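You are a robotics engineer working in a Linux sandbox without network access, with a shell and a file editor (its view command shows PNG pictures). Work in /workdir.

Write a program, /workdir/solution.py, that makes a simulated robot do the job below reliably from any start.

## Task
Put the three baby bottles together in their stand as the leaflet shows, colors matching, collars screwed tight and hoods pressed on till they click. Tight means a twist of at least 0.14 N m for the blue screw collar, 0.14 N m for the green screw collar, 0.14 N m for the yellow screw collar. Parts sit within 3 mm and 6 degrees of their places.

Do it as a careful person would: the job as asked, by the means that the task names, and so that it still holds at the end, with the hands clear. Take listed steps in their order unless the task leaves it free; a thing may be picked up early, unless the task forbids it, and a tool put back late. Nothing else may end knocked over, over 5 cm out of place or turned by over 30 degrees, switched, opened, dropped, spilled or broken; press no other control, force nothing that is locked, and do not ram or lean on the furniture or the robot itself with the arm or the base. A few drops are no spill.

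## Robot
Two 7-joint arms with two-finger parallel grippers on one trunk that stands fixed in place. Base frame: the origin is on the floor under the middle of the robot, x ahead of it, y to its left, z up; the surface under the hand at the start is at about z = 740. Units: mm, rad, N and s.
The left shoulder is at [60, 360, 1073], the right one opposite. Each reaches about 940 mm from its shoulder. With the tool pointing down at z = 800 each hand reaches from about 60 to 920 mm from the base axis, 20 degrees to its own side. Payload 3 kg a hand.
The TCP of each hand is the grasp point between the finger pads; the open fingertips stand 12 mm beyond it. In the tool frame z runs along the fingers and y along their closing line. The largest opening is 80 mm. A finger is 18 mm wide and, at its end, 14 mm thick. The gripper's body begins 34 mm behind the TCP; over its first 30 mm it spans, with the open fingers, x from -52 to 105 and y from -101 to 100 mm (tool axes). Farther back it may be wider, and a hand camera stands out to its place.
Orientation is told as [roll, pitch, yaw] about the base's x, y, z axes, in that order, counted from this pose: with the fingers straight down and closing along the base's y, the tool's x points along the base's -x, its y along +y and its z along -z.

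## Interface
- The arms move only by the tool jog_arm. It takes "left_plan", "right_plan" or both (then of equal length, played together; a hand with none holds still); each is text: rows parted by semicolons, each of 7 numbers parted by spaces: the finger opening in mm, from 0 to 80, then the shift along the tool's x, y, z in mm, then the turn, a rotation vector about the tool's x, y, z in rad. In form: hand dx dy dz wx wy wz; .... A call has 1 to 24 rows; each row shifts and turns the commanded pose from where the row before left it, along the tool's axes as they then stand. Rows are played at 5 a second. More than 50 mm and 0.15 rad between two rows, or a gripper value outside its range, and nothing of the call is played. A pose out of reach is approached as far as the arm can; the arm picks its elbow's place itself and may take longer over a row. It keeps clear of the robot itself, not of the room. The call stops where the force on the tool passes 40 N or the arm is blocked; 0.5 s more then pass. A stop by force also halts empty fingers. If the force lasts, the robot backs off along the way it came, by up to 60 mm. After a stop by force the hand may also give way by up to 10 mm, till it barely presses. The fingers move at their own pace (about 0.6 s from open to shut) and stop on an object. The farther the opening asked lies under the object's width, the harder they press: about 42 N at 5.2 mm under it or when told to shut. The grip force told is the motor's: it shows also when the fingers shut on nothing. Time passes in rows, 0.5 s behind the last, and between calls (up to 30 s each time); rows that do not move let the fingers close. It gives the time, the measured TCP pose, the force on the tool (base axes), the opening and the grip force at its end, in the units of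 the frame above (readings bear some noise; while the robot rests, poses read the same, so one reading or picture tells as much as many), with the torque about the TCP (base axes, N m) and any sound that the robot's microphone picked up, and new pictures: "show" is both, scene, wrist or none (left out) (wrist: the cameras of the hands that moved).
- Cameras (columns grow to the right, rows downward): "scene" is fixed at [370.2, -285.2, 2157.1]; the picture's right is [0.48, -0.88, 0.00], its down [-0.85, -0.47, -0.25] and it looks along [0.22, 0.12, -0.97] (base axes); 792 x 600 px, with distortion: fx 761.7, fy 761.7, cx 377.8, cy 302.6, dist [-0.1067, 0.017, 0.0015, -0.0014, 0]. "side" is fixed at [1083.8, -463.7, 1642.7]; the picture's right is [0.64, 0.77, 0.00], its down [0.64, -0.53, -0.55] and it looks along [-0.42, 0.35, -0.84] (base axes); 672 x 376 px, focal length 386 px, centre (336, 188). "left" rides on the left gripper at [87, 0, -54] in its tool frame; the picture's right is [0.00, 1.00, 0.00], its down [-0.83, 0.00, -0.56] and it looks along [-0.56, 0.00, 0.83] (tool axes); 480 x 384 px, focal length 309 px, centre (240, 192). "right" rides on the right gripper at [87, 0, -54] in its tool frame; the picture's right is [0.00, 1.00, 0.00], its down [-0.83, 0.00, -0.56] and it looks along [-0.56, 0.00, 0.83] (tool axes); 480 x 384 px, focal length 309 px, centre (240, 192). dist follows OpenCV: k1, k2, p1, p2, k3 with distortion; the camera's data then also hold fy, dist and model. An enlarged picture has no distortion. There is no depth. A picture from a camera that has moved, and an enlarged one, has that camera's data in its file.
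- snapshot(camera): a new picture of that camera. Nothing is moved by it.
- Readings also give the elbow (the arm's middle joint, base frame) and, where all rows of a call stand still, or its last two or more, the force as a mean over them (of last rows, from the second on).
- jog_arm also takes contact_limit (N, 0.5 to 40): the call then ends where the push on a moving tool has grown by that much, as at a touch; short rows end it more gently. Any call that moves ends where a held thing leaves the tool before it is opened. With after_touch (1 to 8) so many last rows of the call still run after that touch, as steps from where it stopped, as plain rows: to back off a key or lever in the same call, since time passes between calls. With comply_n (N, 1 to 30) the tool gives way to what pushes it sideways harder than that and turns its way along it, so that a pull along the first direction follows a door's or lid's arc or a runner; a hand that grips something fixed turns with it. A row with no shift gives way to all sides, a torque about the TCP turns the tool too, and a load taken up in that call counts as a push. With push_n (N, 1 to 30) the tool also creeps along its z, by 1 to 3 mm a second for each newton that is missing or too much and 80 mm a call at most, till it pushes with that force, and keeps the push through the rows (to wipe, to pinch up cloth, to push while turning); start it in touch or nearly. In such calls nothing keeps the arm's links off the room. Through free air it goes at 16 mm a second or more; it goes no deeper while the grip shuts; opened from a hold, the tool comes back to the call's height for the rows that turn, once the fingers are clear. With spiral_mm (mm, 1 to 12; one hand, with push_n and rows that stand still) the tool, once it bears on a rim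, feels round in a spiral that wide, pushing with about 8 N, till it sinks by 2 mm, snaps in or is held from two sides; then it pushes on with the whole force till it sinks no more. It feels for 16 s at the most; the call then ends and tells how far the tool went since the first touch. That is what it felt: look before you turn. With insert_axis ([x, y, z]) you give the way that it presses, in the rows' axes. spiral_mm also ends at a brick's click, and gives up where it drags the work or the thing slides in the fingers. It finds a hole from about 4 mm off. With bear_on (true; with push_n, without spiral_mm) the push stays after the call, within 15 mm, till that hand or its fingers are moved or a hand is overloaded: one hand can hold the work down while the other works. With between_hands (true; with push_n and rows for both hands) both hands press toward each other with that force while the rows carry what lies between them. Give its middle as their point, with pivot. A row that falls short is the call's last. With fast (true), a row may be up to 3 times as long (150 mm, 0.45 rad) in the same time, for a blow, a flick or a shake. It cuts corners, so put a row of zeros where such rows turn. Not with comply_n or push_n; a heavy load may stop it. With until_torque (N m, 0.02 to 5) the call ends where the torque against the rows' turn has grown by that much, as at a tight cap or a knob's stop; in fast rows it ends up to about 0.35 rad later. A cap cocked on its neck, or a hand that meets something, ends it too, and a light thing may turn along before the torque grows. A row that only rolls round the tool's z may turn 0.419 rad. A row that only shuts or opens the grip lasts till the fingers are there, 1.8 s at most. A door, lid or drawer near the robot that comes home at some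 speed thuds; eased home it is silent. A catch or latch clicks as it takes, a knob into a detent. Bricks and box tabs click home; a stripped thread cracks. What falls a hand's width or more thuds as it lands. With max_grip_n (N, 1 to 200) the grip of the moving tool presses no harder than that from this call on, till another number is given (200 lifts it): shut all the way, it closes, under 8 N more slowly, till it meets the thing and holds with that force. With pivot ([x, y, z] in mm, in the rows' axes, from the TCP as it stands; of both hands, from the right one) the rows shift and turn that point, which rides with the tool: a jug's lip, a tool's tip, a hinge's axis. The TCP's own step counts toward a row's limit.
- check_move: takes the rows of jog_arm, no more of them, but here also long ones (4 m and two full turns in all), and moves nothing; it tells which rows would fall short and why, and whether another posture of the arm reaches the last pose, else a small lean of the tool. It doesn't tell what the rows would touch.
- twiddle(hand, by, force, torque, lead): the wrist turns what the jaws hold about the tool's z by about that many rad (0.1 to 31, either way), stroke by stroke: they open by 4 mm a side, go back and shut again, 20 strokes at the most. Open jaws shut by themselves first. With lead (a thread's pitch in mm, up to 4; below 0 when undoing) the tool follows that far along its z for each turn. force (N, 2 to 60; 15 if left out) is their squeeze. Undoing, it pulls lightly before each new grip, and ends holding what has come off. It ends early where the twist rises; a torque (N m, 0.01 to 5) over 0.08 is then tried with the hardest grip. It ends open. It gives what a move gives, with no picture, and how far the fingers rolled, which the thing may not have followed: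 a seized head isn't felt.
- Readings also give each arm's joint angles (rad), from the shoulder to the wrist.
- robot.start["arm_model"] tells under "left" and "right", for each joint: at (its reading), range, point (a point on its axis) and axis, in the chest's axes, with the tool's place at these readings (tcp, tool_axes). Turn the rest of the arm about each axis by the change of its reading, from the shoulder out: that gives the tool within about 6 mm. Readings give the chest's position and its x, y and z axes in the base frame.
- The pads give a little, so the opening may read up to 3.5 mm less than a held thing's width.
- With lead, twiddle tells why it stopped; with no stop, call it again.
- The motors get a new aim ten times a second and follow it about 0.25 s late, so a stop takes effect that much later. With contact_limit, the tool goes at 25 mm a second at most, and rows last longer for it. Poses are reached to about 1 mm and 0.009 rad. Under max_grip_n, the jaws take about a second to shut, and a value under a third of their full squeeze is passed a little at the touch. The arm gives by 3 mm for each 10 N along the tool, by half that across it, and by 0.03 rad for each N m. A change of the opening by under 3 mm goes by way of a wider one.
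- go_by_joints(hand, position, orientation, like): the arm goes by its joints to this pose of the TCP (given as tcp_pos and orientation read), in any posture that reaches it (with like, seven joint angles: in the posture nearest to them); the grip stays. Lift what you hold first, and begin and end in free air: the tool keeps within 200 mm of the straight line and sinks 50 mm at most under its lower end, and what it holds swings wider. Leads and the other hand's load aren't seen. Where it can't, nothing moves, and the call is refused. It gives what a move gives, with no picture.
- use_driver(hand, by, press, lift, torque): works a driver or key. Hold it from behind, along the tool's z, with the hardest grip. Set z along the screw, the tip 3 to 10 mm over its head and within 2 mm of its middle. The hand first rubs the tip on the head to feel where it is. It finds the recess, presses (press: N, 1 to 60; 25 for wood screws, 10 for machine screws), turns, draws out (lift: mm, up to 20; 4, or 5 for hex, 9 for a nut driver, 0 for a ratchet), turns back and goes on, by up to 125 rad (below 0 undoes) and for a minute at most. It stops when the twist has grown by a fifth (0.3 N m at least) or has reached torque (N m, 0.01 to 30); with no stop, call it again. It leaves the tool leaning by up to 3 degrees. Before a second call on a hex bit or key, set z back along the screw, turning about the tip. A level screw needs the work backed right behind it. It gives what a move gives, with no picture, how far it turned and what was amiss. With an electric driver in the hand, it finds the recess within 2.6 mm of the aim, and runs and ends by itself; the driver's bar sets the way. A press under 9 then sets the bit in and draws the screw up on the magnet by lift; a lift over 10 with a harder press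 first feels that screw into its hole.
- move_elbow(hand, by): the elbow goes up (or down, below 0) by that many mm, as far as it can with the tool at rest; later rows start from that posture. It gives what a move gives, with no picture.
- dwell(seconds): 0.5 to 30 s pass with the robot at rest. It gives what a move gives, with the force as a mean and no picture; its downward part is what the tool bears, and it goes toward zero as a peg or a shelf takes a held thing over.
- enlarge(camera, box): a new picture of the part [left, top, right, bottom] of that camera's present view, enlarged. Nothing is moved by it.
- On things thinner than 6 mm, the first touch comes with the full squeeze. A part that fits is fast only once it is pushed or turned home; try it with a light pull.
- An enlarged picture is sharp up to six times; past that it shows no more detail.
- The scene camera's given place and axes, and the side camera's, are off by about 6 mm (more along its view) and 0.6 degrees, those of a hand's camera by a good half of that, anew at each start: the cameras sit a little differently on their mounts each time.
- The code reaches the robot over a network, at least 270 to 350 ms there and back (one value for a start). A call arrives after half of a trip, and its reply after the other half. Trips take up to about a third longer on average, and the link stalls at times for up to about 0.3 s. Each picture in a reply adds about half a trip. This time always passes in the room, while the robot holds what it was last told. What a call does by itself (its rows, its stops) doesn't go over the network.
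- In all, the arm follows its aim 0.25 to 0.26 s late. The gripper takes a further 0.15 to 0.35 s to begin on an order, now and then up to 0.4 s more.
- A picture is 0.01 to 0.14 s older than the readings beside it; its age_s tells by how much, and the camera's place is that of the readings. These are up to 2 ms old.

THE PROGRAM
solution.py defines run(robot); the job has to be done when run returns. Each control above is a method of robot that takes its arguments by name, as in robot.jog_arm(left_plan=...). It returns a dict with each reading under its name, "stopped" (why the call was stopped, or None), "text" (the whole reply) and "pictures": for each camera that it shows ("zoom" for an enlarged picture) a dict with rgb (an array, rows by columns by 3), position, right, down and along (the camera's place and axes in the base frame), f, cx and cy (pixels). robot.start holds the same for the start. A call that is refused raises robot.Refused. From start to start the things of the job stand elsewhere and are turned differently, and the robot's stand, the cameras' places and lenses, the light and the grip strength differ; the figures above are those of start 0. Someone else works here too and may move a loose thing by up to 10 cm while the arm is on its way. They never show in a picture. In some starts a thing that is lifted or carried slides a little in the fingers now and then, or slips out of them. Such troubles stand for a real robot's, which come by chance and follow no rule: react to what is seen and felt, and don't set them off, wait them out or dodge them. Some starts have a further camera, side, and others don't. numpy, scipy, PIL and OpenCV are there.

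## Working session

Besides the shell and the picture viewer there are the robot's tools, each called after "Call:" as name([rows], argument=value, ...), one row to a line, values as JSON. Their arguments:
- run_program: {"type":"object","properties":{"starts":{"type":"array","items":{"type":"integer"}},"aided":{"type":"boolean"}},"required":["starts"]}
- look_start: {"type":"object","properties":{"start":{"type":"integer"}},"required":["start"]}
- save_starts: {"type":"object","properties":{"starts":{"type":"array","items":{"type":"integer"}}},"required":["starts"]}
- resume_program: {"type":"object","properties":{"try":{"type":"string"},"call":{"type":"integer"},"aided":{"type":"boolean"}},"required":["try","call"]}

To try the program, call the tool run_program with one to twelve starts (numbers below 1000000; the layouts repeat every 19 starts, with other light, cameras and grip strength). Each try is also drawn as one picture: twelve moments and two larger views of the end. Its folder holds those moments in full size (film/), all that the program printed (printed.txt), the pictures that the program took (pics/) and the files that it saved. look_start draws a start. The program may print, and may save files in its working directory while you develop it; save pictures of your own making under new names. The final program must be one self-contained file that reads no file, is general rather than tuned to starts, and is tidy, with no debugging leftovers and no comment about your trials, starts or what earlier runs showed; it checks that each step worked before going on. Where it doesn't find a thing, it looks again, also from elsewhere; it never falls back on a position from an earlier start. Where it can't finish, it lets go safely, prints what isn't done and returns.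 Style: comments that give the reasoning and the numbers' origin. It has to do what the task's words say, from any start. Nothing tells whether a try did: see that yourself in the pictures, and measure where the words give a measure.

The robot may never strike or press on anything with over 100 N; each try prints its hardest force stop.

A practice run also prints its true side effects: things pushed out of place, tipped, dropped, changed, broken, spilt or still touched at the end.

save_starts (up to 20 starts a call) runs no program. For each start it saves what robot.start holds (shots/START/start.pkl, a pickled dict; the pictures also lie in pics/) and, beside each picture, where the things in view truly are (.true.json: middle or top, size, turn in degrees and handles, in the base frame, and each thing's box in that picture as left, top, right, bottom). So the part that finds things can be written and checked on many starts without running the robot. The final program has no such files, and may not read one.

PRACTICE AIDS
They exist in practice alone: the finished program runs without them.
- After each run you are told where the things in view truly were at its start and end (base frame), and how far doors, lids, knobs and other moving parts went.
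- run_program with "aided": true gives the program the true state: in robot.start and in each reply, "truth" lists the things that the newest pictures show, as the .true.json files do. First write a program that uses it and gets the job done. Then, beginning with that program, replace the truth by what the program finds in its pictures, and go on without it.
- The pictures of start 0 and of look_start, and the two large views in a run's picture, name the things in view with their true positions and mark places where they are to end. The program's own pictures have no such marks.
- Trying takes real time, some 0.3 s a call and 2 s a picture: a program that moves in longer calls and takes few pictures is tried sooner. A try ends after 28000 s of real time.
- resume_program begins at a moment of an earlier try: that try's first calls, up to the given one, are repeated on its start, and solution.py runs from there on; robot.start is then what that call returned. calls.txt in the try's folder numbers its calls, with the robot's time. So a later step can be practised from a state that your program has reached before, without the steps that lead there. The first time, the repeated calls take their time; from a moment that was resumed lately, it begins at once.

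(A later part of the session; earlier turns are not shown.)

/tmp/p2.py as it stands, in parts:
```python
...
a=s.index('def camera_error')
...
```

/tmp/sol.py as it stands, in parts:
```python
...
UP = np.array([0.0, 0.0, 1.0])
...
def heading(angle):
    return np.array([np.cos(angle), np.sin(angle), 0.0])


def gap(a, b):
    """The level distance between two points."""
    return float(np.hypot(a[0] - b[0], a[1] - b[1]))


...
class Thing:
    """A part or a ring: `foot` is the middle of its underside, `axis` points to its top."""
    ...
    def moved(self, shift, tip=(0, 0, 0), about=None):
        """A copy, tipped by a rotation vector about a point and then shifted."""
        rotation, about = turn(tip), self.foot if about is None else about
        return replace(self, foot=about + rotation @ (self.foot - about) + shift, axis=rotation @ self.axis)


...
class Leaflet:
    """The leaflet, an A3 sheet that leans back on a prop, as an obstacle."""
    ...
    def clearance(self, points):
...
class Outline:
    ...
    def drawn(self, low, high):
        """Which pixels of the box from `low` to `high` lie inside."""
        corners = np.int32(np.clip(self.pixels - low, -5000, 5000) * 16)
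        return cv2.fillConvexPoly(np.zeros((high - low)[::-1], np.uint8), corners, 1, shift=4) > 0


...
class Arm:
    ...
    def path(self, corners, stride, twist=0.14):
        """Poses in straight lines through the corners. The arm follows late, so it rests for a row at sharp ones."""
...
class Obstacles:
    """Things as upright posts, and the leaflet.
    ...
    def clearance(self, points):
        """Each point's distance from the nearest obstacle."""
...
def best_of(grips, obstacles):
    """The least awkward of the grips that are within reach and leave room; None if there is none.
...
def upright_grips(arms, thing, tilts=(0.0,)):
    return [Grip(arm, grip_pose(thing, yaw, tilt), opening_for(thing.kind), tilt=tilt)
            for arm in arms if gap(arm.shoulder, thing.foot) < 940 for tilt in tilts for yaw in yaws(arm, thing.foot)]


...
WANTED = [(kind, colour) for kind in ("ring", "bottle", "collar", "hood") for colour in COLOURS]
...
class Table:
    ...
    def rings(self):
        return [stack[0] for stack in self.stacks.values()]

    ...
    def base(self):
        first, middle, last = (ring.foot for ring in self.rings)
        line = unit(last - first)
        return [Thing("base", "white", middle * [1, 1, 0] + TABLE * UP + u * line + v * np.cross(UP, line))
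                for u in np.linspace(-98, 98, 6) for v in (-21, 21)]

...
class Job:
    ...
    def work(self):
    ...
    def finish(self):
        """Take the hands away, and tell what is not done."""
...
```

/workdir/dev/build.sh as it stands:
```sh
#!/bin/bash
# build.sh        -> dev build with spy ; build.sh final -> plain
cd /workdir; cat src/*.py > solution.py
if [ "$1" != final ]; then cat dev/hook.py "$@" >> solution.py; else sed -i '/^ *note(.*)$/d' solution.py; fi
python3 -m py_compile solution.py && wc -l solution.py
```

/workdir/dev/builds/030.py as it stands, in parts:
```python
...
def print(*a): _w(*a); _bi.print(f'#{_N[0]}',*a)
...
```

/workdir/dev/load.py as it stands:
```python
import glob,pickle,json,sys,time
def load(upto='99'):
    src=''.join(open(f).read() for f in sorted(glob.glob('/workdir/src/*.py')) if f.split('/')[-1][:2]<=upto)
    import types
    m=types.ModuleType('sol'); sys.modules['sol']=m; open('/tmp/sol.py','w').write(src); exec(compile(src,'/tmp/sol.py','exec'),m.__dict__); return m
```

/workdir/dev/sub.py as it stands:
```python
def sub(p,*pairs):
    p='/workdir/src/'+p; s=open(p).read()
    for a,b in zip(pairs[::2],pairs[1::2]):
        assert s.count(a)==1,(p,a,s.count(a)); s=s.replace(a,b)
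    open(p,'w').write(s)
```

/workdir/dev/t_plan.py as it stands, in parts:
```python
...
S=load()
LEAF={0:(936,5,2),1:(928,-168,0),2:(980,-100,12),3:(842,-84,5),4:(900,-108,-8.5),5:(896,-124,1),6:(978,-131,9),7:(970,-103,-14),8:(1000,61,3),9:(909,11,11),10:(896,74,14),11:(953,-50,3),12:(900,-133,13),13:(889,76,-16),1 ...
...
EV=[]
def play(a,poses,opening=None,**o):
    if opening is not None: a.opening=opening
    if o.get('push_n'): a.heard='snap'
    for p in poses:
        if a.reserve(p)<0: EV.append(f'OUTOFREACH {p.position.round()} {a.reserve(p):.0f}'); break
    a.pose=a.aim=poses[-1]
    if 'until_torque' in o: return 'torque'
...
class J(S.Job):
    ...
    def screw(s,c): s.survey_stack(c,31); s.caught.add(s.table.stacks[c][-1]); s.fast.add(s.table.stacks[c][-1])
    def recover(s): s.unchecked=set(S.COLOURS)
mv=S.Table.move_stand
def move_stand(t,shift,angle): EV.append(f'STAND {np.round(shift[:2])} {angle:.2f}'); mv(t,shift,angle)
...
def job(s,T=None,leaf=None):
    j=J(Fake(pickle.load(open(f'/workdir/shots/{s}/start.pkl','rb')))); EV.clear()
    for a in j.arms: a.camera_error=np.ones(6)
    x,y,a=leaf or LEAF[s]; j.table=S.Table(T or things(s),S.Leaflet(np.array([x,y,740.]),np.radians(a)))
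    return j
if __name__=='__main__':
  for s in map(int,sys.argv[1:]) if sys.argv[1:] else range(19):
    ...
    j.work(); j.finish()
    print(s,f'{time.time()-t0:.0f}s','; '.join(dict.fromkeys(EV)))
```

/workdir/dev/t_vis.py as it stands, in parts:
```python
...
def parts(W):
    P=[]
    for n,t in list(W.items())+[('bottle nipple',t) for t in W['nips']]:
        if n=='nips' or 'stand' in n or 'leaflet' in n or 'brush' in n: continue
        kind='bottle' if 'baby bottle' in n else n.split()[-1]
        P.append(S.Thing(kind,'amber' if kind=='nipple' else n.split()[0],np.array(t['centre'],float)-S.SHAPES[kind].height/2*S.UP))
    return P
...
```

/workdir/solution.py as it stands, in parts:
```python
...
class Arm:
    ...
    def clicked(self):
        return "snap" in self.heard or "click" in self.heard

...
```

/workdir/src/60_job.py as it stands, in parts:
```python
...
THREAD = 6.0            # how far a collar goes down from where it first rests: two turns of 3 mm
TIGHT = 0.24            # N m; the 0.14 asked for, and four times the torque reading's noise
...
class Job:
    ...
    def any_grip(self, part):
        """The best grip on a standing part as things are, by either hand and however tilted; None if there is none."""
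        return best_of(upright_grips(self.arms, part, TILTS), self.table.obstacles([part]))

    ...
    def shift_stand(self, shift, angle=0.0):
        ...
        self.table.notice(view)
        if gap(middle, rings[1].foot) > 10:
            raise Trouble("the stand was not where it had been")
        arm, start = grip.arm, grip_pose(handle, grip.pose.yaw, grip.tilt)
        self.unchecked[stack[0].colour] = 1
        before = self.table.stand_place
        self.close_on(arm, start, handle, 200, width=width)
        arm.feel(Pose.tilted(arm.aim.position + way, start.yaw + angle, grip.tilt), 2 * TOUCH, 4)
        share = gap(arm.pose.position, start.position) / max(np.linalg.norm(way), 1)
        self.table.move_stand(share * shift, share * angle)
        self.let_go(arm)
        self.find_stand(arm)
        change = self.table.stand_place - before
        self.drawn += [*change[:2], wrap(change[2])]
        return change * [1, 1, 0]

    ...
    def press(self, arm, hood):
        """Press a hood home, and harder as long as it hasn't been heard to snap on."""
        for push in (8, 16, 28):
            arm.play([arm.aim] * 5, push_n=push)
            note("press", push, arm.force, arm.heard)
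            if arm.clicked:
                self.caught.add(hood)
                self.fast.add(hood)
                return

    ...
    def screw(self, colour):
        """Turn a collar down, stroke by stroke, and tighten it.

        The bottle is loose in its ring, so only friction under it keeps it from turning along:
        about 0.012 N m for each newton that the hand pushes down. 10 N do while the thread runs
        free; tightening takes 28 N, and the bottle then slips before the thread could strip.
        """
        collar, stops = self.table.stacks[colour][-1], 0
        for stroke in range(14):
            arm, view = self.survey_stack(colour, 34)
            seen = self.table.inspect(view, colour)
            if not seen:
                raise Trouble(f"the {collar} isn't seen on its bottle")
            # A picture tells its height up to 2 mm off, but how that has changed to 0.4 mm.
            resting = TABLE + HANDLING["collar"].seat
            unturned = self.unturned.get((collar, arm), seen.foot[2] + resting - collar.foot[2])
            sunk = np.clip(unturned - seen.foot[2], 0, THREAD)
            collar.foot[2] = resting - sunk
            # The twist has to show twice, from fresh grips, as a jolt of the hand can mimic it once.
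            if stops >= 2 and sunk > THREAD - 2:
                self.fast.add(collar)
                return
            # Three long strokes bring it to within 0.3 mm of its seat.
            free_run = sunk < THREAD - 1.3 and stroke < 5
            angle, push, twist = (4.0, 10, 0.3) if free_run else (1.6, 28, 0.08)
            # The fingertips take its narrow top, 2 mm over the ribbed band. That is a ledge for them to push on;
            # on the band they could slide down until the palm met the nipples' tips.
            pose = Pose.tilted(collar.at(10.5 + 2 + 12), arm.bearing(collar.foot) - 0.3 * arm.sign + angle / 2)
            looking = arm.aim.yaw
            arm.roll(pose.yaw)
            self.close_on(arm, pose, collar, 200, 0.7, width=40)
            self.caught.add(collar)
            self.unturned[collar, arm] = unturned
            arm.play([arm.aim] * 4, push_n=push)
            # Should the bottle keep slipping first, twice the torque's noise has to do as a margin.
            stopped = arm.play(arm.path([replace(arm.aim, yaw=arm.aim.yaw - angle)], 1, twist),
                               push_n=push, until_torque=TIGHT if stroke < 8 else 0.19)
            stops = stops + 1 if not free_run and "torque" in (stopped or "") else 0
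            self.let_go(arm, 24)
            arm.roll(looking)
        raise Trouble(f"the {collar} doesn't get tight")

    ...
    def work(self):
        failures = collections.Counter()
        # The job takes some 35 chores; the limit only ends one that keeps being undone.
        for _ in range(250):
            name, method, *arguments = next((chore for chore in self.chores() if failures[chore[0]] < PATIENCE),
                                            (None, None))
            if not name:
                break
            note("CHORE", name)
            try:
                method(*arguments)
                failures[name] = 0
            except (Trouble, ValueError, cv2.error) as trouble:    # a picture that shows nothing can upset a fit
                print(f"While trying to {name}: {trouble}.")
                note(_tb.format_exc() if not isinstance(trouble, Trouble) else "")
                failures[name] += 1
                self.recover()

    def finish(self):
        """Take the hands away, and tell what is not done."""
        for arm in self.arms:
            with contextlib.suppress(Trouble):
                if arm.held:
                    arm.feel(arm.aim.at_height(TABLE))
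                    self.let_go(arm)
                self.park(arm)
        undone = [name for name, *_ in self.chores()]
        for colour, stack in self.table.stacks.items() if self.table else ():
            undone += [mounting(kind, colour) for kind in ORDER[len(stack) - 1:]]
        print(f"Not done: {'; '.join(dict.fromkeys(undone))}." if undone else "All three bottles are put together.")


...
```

View /workdir/runs/038_start402/film.png

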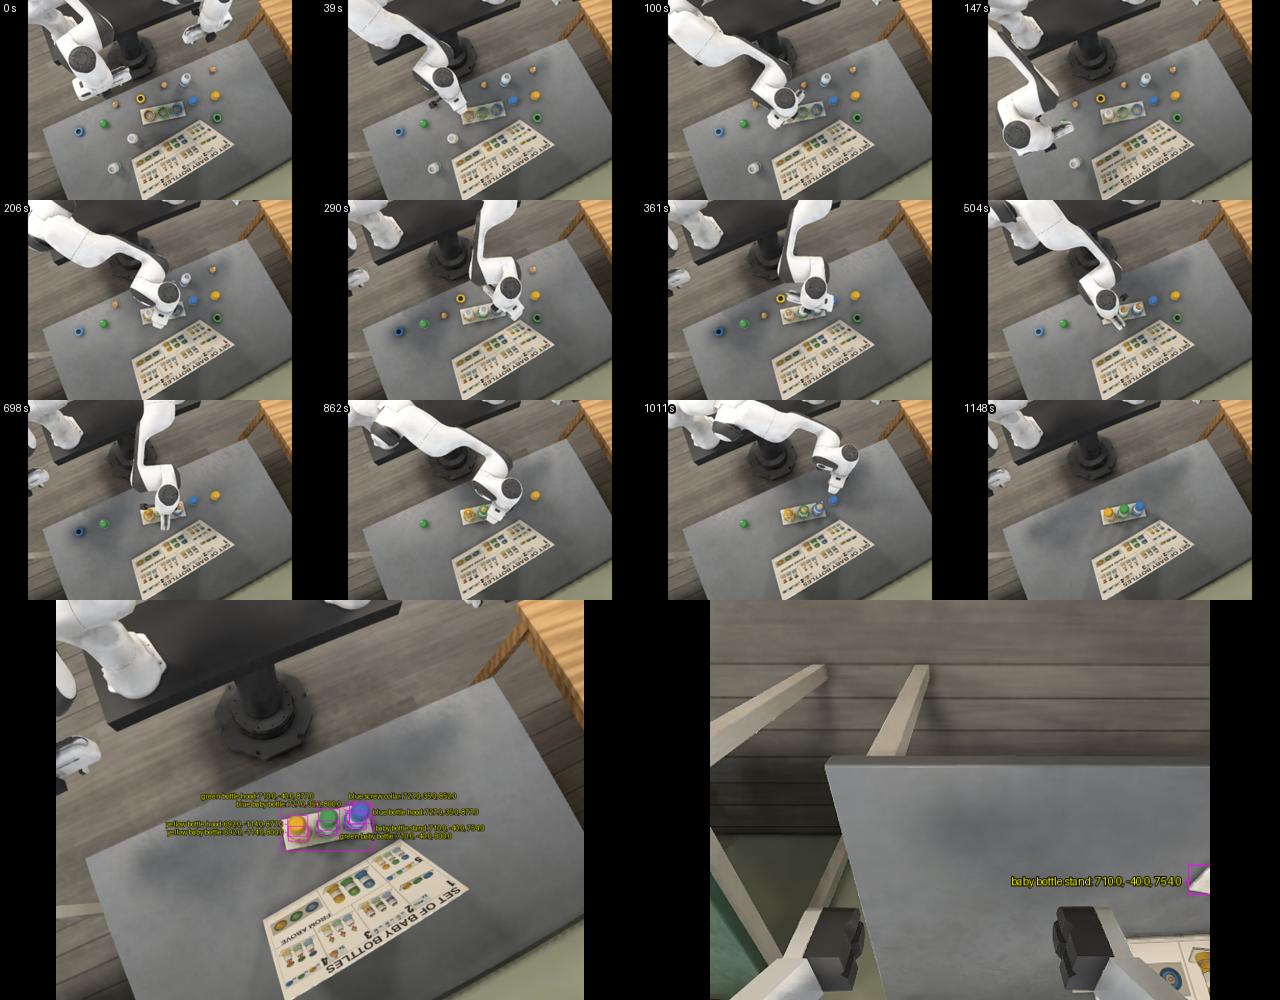

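```bash
cd /workdir/dev; cat > /tmp/t.py <<'EOF'
import sys; sys.path.insert(0,'/workdir/dev')
import t_plan as P
from t_plan import S,np,replace
for s in range(19):
    j=P.job(s); T=j.table; L=T.loose
    nn=[min(S.gap(a.foot,b.foot)-a.shape.radius-b.shape.radius for b in L if b is not a) for a in L]
    sh=[min(S.gap(a.foot,m.shoulder) for m in j.arms) for a in L]
    st=[min(S.gap(a.foot,b.foot)-a.shape.radius-28 for b in T.base()) for a in L]
    lf=[float(T.leaflet.clearance(a.foot))-a.shape.radius for a in L]
    p=T.stand_place
    print(s,'stand',p[:2].round(),round(np.degrees(p[2])),'leaf',P.LEAF[s],'st-leaf',round(min(float(T.leaflet.clearance(b.foot))-28 for b in T.base())),'nn',np.sort(nn)[[0,2,4]].round(),'sh',np.sort(sh)[-3:].round(),'st',np.sort(st)[:2].round(),'lf',np.sort(lf)[:2].round(),'x',min(a.foot[0] for a in L).round(),'y',min(a.foot[1] for a in L).round(),max(a.foot[1] for a in L).round())
EOF
python3 /tmp/t.py
```

```text
0 stand [819.  38.] -87 leaf (936, 5, 2) st-leaf 55 nn [27. 29. 32.] sh [785. 793. 795.] st [43. 51.] lf [ 64. 120.] x 610.0 y -460.0 362.0
1 stand [ 698. -123.] -89 leaf (928, -168, 0) st-leaf 157 nn [37. 39. 80.] sh [769. 773. 789.] st [16. 22.] lf [ 80. 104.] x 561.0 y -469.0 347.0
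2 stand [755. -34.] -94 leaf (980, -100, 12) st-leaf 114 nn [35. 50. 54.] sh [763. 804. 862.] st [32. 61.] lf [46. 79.] x 601.0 y -332.0 404.0
3 stand [707. -40.] -103 leaf (842, -84, 5) st-leaf 44 nn [66. 71. 73.] sh [717. 799. 811.] st [24. 27.] lf [44. 46.] x 558.0 y -490.0 322.0
4 stand [ 747. -113.] -102 leaf (900, -108, -8.5) st-leaf 82 nn [31. 41. 42.] sh [709. 735. 820.] st [34. 45.] lf [70. 74.] x 561.0 y -561.0 253.0
5 stand [ 815. -128.] 95 leaf (896, -124, 1) st-leaf 19 nn [30. 54. 62.] sh [713. 727. 775.] st [32. 70.] lf [ 48. 120.] x 587.0 y -494.0 392.0
6 stand [791. -87.] 40 leaf (978, -131, 9) st-leaf 46 nn [33. 42. 59.] sh [776. 808. 875.] st [35. 41.] lf [87. 93.] x 580.0 y -495.0 295.0
7 stand [ 726. -170.] -94 leaf (970, -103, -14) st-leaf 135 nn [48. 52. 52.] sh [786. 792. 856.] st [25. 41.] lf [52. 53.] x 643.0 y -524.0 256.0
8 stand [ 825. -143.] -98 leaf (1000, 61, 3) st-leaf 102 nn [47. 50. 52.] sh [743. 832. 842.] st [26. 38.] lf [ 49. 102.] x 619.0 y -379.0 350.0
9 stand [800. 120.] -86 leaf (909, 11, 11) st-leaf 20 nn [29. 47. 49.] sh [705. 756. 842.] st [33. 39.] lf [ 33. 123.] x 545.0 y -406.0 451.0
10 stand [755. 138.] -93 leaf (896, 74, 14) st-leaf 37 nn [23. 43. 45.] sh [734. 750. 795.] st [32. 43.] lf [24. 94.] x 553.0 y -356.0 420.0
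11 stand [737. -14.] -90 leaf (953, -50, 3) st-leaf 139 nn [31. 32. 41.] sh [787. 833. 876.] st [39. 41.] lf [60. 71.] x 611.0 y -586.0 261.0
12 stand [ 700. -180.] -90 leaf (900, -133, 13) st-leaf 117 nn [31. 47. 52.] sh [745. 758. 767.] st [27. 30.] lf [63. 65.] x 572.0 y -673.0 301.0
13 stand [703.  18.] -90 leaf (889, 76, -16) st-leaf 75 nn [38. 46. 51.] sh [727. 731. 779.] st [19. 44.] lf [47. 71.] x 569.0 y -342.0 376.0
14 stand [733. -69.] -92 leaf (940, -31, 0) st-leaf 135 nn [45. 47. 52.] sh [786. 830. 851.] st [28. 32.] lf [54. 64.] x 619.0 y -469.0 312.0
15 stand [756. -77.] -96 leaf (918, -49, 13.5) st-leaf 71 nn [27. 50. 52.] sh [684. 697. 742.] st [48. 55.] lf [134. 143.] x 551.0 y -498.0 324.0
16 stand [707. -30.] -95 leaf (894, -40, 15) st-leaf 83 nn [32. 38. 50.] sh [696. 736. 779.] st [45. 55.] lf [47. 68.] x 560.0 y -446.0 474.0
17 stand [700.  20.] -90 leaf (855, -64, -2) st-leaf 91 nn [34. 43. 63.] sh [769. 795. 804.] st [18. 19.] lf [26. 29.] x 577.0 y -351.0 437.0
18 stand [737.  -6.] -93 leaf (949, 106, 11) st-leaf 137 nn [34. 55. 65.] sh [801. 828. 858.] st [17. 50.] lf [28. 60.] x 607.0 y -389.0 409.0
```

```bash
cd /workdir/dev; cat > t_syn.py <<'EOF'
import t_plan as P, sys, time, traceback
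from t_plan import S,np,replace,EV
P.J.recover=lambda s: setattr(s,'unchecked',dict.fromkeys(S.COLOURS,1))
S.PATIENCE=4
def layout(seed):
    rng=np.random.default_rng(seed)
    while True:
        p=np.array([rng.uniform(695,830),rng.uniform(-180,140),740.]); a=np.radians(rng.normal(-93,6)) if rng.random()<.8 else rng.uniform(-3.14,3.14)
        leaf=(rng.uniform(840,1000),rng.uniform(-170,110),rng.uniform(-16,16)); L=S.Leaflet(np.array([*leaf[:2],740.]),np.radians(leaf[2]))
        line=S.heading(a); base=[p+u*line+v*np.cross(S.UP,line) for u in np.linspace(-98,98,6) for v in(-21,21)]
        if min(float(L.clearance(b)) for b in base)-28>19: break
    T=[S.Thing('ring',c,p+(i-1)*76*line+[0,0,6]) for i,c in enumerate(S.COLOURS)]; parts=[]
    for kind,c in S.WANTED[3:]:
        while True:
            q=S.Thing(kind,c,np.array([rng.uniform(545,930),np.clip(rng.normal(p[1],300),-680,480),740.])); r=q.shape.radius
            d=min(S.gap(q.foot,[60,360]),S.gap(q.foot,[60,-360]))
            if d<=(880 if rng.random()<.5 else 800) and -680<q.foot[1]<480 and all(S.gap(q.foot,o.foot)-r-o.shape.radius>23 for o in parts) and min(S.gap(q.foot,b) for b in base)-28-r>16 and L.clearance(q.foot)-r>24: break
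        parts.append(q)
    return T+parts,leaf
if __name__=='__main__':
  for seed in range(int(sys.argv[1]),int(sys.argv[2])):
    T,leaf=layout(seed); j=P.job(0,T,leaf); t0=time.time(); sp=j.table.stand_place
    try: j.work(); j.finish()
    except Exception: EV.append('CRASH '+traceback.format_exc()[-300:])
    bad=any('Not done' in e or 'CRASH' in e or 'OUTOF' in e for e in EV)
    print(seed,'BAD' if bad else 'ok',f'{time.time()-t0:.0f}s',sp[:2].round(),round(np.degrees(sp[2])),'drawn',round(float(np.hypot(*j.drawn[:2]))),round(np.degrees(j.drawn[2])),'; '.join(dict.fromkeys(e.replace('While trying to ','')[:90] for e in EV if bad or 'While' in e)),flush=True)
EOF
(timeout 3000 python3 t_syn.py 0 60 > /tmp/syna.txt 2>&1 &) ; (timeout 3000 python3 t_syn.py 60 120 > /tmp/synb.txt 2>&1 &); sleep 575; cat /tmp/syna.txt /tmp/synb.txt | grep -c .;  cat /tmp/syna.txt /tmp/synb.txt | grep -v '[0-9] $' | cut -c1-600
```

```text
65
61 BAD 36s [746.  67.] -99 drawn 0 0 bCr t0.30 room46; bC->578,-182; put the collar on the green bottle: the part is out of reach.; Not done: put the collar on the green bottle; put the hood on the green bottle.
71 ok 20s [729. -11.] -94 drawn 0 0 put the nipple on the yellow bottle: no hand could get at the nipple.
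```

```bash
sleep 500; cat /tmp/syna.txt /tmp/synb.txt | grep -c .;  cat /tmp/syna.txt /tmp/synb.txt | grep -v '[0-9] $' | cut -c1-600; cat /tmp/syna.txt /tmp/synb.txt | grep -v 'drawn 0 0' | cut -c1-60 | awk '{printf "%s | ", $0} END {print ""}'
```

```text
119
42 BAD 35s [ 801. -139.] -88 drawn 0 0 gRr t0.00 room6; STAND [0. 0.] 0.00; draw the stand within reach: the stand is still too far away.; put the blue bottle in its ring: the bottle for the blue bottle can't be reached.; Not done: draw the stand within reach; put the blue bottle in its ring; put the nipple on 
59 ok 21s [774.  84.] -93 drawn 6 0 put the collar on the yellow bottle: no hand could get at the yellow collar.
61 BAD 36s [746.  67.] -99 drawn 0 0 bCr t0.30 room46; bC->578,-182; put the collar on the green bottle: the part is out of reach.; Not done: put the collar on the green bottle; put the hood on the green bottle.
71 ok 20s [729. -11.] -94 drawn 0 0 put the nipple on the yellow bottle: no hand could get at the nipple.
0 ok 18s [781. -94.] -92 drawn 7 7  | 2 ok 18s [730. -84.] -147 drawn 13 0  | 6 ok 16s [768. -70.] -94 drawn 11 0  | 9 ok 15s [812. -88.] -89 drawn 32 7  | 14 ok 19s [807. -64.] -111 drawn 38 21  | 15 ok 24s [789.  81.] -99 drawn 13 0  | 17 ok 18s [778.  56.] -93 drawn 3 0  | 21 ok 17s [800.  14.] -83 drawn 32 0  | 23 ok 18s [789.  25.] -107 drawn 16 0  | 27 ok 20s [789. -80.] -99 drawn 13 21  | 28 ok 26s [823. -10.] -87 drawn 51 0  | 31 ok 19s [ 817. -158.] -99 drawn 12 21  | 40 ok 18s [794.  42.] -158 drawn 42 28  | 41 ok 16s [824.  66.] -90 drawn 39 -14  | 45 ok 19s [772. -11.] -88 drawn 8 0  | 46 ok 25s [ 817. -155.] -89 drawn 19 0  | 47 ok 21s [795.  61.] -105 drawn 12 0  | 50 ok 20s [801.  87.] -101 drawn 19 0  | 51 ok 21s [822. -82.] -85 drawn 40 7  | 52 ok 19s [778.   4.] -94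 drawn 16 0  | 55 ok 16s [807.  99.] -84 drawn 32 -7  | 57 ok 14s [793. -87.] -98 drawn 28 7  | 59 ok 21s [774.  84.] -93 drawn 6 0 put the collar on the ye | 64 ok 24s [822. -13.] -89 drawn 51 0  | 66 ok 17s [820.  42.] -99 drawn 39 0  | 69 ok 23s [773. -11.] 84 drawn 8 0  | 72 ok 19s [ 808. -178.] -103 drawn 15 7  | 73 ok 13s [809.  51.] -103 drawn 25 0  | 74 ok 13s [816. -13.] -94 drawn 44 0  | 80 ok 17s [ 794. -174.] -100 drawn 6 0  | 81 ok 19s [ 754. -112.] 40 drawn 22 0  | 82 ok 19s [830.  94.] -99 drawn 35 -7  | 87 ok 19s [772.  71.] -84 drawn 8 -7  | 89 ok 20s [773.  66.] -91 drawn 6 0  | 96 ok 20s [793.  55.] -104 drawn 9 0  | 100 ok 21s [808.  11.] -90 drawn 38 0  | 101 ok 18s [822. -65.] -89 drawn 44 7  | 104 ok 15s [751.  26.] -156 drawn 25 7  | 106 ok 14s [ 828. -167.] -76 drawn 9 0  | 107 ok 19s [783. -27.] -82 drawn 9 0  | 108 ok 22s [816. -39.] -95 drawn 42 0  | 110 ok 17s [ 790. -149.] -96 drawn 6 0  | 114 ok 18s [ 793. -135.] -88 drawn 3 0  | 117 ok 17s [ 813. -129.] -84 drawn 19 0  | 118 ok 14s [821. 120.] -105 drawn 19 0  | 
```

```bash
cd /workdir/dev; python3 - <<'EOF'
from sub import sub
sub('60_job.py',
'''        share = gap(arm.pose.position, start.position) / max(np.linalg.norm(way), 1)
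        self.table.move_stand(share * shift, share * angle)
''','''        # The hand may have been stopped short; the next picture corrects this guess.
        turned = arm.pose.yaw - start.yaw
        there = rings[1].moved(arm.pose.position - start.position, turned * UP, handle.foot)
        self.table.move_stand(there.foot - rings[1].foot, turned)
''')
EOF
cat > /tmp/t.py <<'EOF'
import sys; sys.path.insert(0,'/workdir/dev')
import t_syn as Y, t_plan as P
from t_plan import S,np,replace
T,leaf=Y.layout(61); j=P.job(0,T,leaf); print(np.round(leaf))
for p in j.table.loose:
    g=j.any_grip(p); print(p,p.foot[:2].round(),round(min(S.gap(p.foot,a.shoulder) for a in j.arms)),round(float(j.table.leaflet.clearance(p.foot))),g and g.tilt, bool(S.best_of(S.upright_grips(j.arms,p,S.TILTS),S.Obstacles([],j.table.leaflet))),bool(S.best_of(S.upright_grips(j.arms,p,S.TILTS),S.Obstacles([],None))))
EOF
python3 /tmp/t.py; python3 t_syn.py 42 43; tail -1 /tmp/syna.txt
```

```text
[909. 109.  16.]
blue bottle [797. 421.] 740 105 0.0 True True
green bottle [575. 312.] 517 237 0.0 True True
yellow bottle [554. -98.] 559 356 0.0 True True
blue collar [ 876. -302.] 818 161 0.3 True True
green collar [910. 419.] 852 72 None False True
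yellow collar [ 650. -146.] 628 285 0.3 True True
blue hood [577. 131.] 566 279 0.0 True True
green hood [794. -89.] 782 147 0.0 True True
yellow hood [ 550. -263.] 500 399 0.0 True True
nipple [656.  34.] 679 236 0.0 True True
nipple [654. -61.] 665 261 0.0 True True
nipple [ 573. -180.] 544 359 -0.15 True True
42 ok 17s [ 801. -139.] -88 drawn 0 7 put the collar on the blue bottle: no hand could get at the blue collar.
59 ok 21s [774.  84.] -93 drawn 6 0 put the collar on the yellow bottle: no hand could get at the yellow collar.
```

```bash
cd /workdir/dev; python3 - <<'EOF'
from sub import sub
sub('60_job.py',
'''        collar, stops = self.table.stacks[colour][-1], 0
''','''        collar, stops, torque = self.table.stacks[colour][-1], 0, TIGHT
''',
'''            if stops >= 2 and sunk > THREAD - 2:
''','''            if stops >= 2 and sunk > THREAD - 2:
                print(f"The {collar} has gone down by {sunk:.1f} mm and is tightened to {torque} N m.")
''',
'''            stopped = arm.play(arm.path([replace(arm.aim, yaw=arm.aim.yaw - angle)], 1, twist),
                               push_n=push, until_torque=TIGHT if stroke < 8 else 0.19)
''','''            torque = TIGHT if stroke < 8 else 0.19
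            stopped = arm.play(arm.path([replace(arm.aim, yaw=arm.aim.yaw - angle)], 1, twist),
                               push_n=push, until_torque=torque)
''',
'''            if arm.clicked:
                self.caught.add(hood)
''','''            if arm.clicked:
                print(f"The {hood} has clicked.")
                self.caught.add(hood)
''')
EOF
cd ..; dev/build.sh final; python3 dev/unused.py; awk 'length>120' solution.py; diff dev/final_v1.py solution.py; cp solution.py dev/final_v2.py; cd dev; timeout 500 python3 t_plan.py 5 6 8 | cut -c1-400
```

```text
2125 solution.py
unused def __post_init__
unused def __str__
1836,1837c1836,1839
<         share = gap(arm.pose.position, start.position) / max(np.linalg.norm(way), 1)
<         self.table.move_stand(share * shift, share * angle)
---
>         # The hand may have been stopped short; the next picture corrects this guess.
>         turned = arm.pose.yaw - start.yaw
>         there = rings[1].moved(arm.pose.position - start.position, turned * UP, handle.foot)
>         self.table.move_stand(there.foot - rings[1].foot, turned)
1970a1973
>                 print(f"The {hood} has clicked.")
1996c1999
<         collar, stops = self.table.stacks[colour][-1], 0
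---
>         collar, stops, torque = self.table.stacks[colour][-1], 0, TIGHT
2008a2012
>                 print(f"The {collar} has gone down by {sunk:.1f} mm and is tightened to {torque} N m.")
2023a2028
>             torque = TIGHT if stroke < 8 else 0.19
2025c2030
<                                push_n=push, until_torque=TIGHT if stroke < 8 else 0.19)
---
>                                push_n=push, until_torque=torque)
5 17s gRr t0.15 room6; STAND [-12.  -6.] 0.12; bB->662,140; aN->620,182; gC->662,126; bH->718,56; The blue hood has clicked.; The green hood has clicked.; yH->620,182; The yellow hood has clicked.
6 19s aN->662,-294; gRr t0.00 room6; STAND [-39. -24.] 0.48; bBl t0.15 room46; bB->704,84; bCr t0.70 room16; bC->830,-462; The blue hood has clicked.; The green hood has clicked.; yH->662,126; The yellow hood has clicked.
8 17s gB->732,-294; gRr t0.15 room6; STAND [-30. -18.] 0.12; bB->662,28; aNl t0.40 room14; aN->690,-126; aN->718,56; gCl t0.30 room20; gC->732,28; yC->676,112; bHl t0.40 room46; bH->676,112; The blue hood has clicked.; The green hood has clicked.; yH->662,126; The yellow hood has clicked.
```

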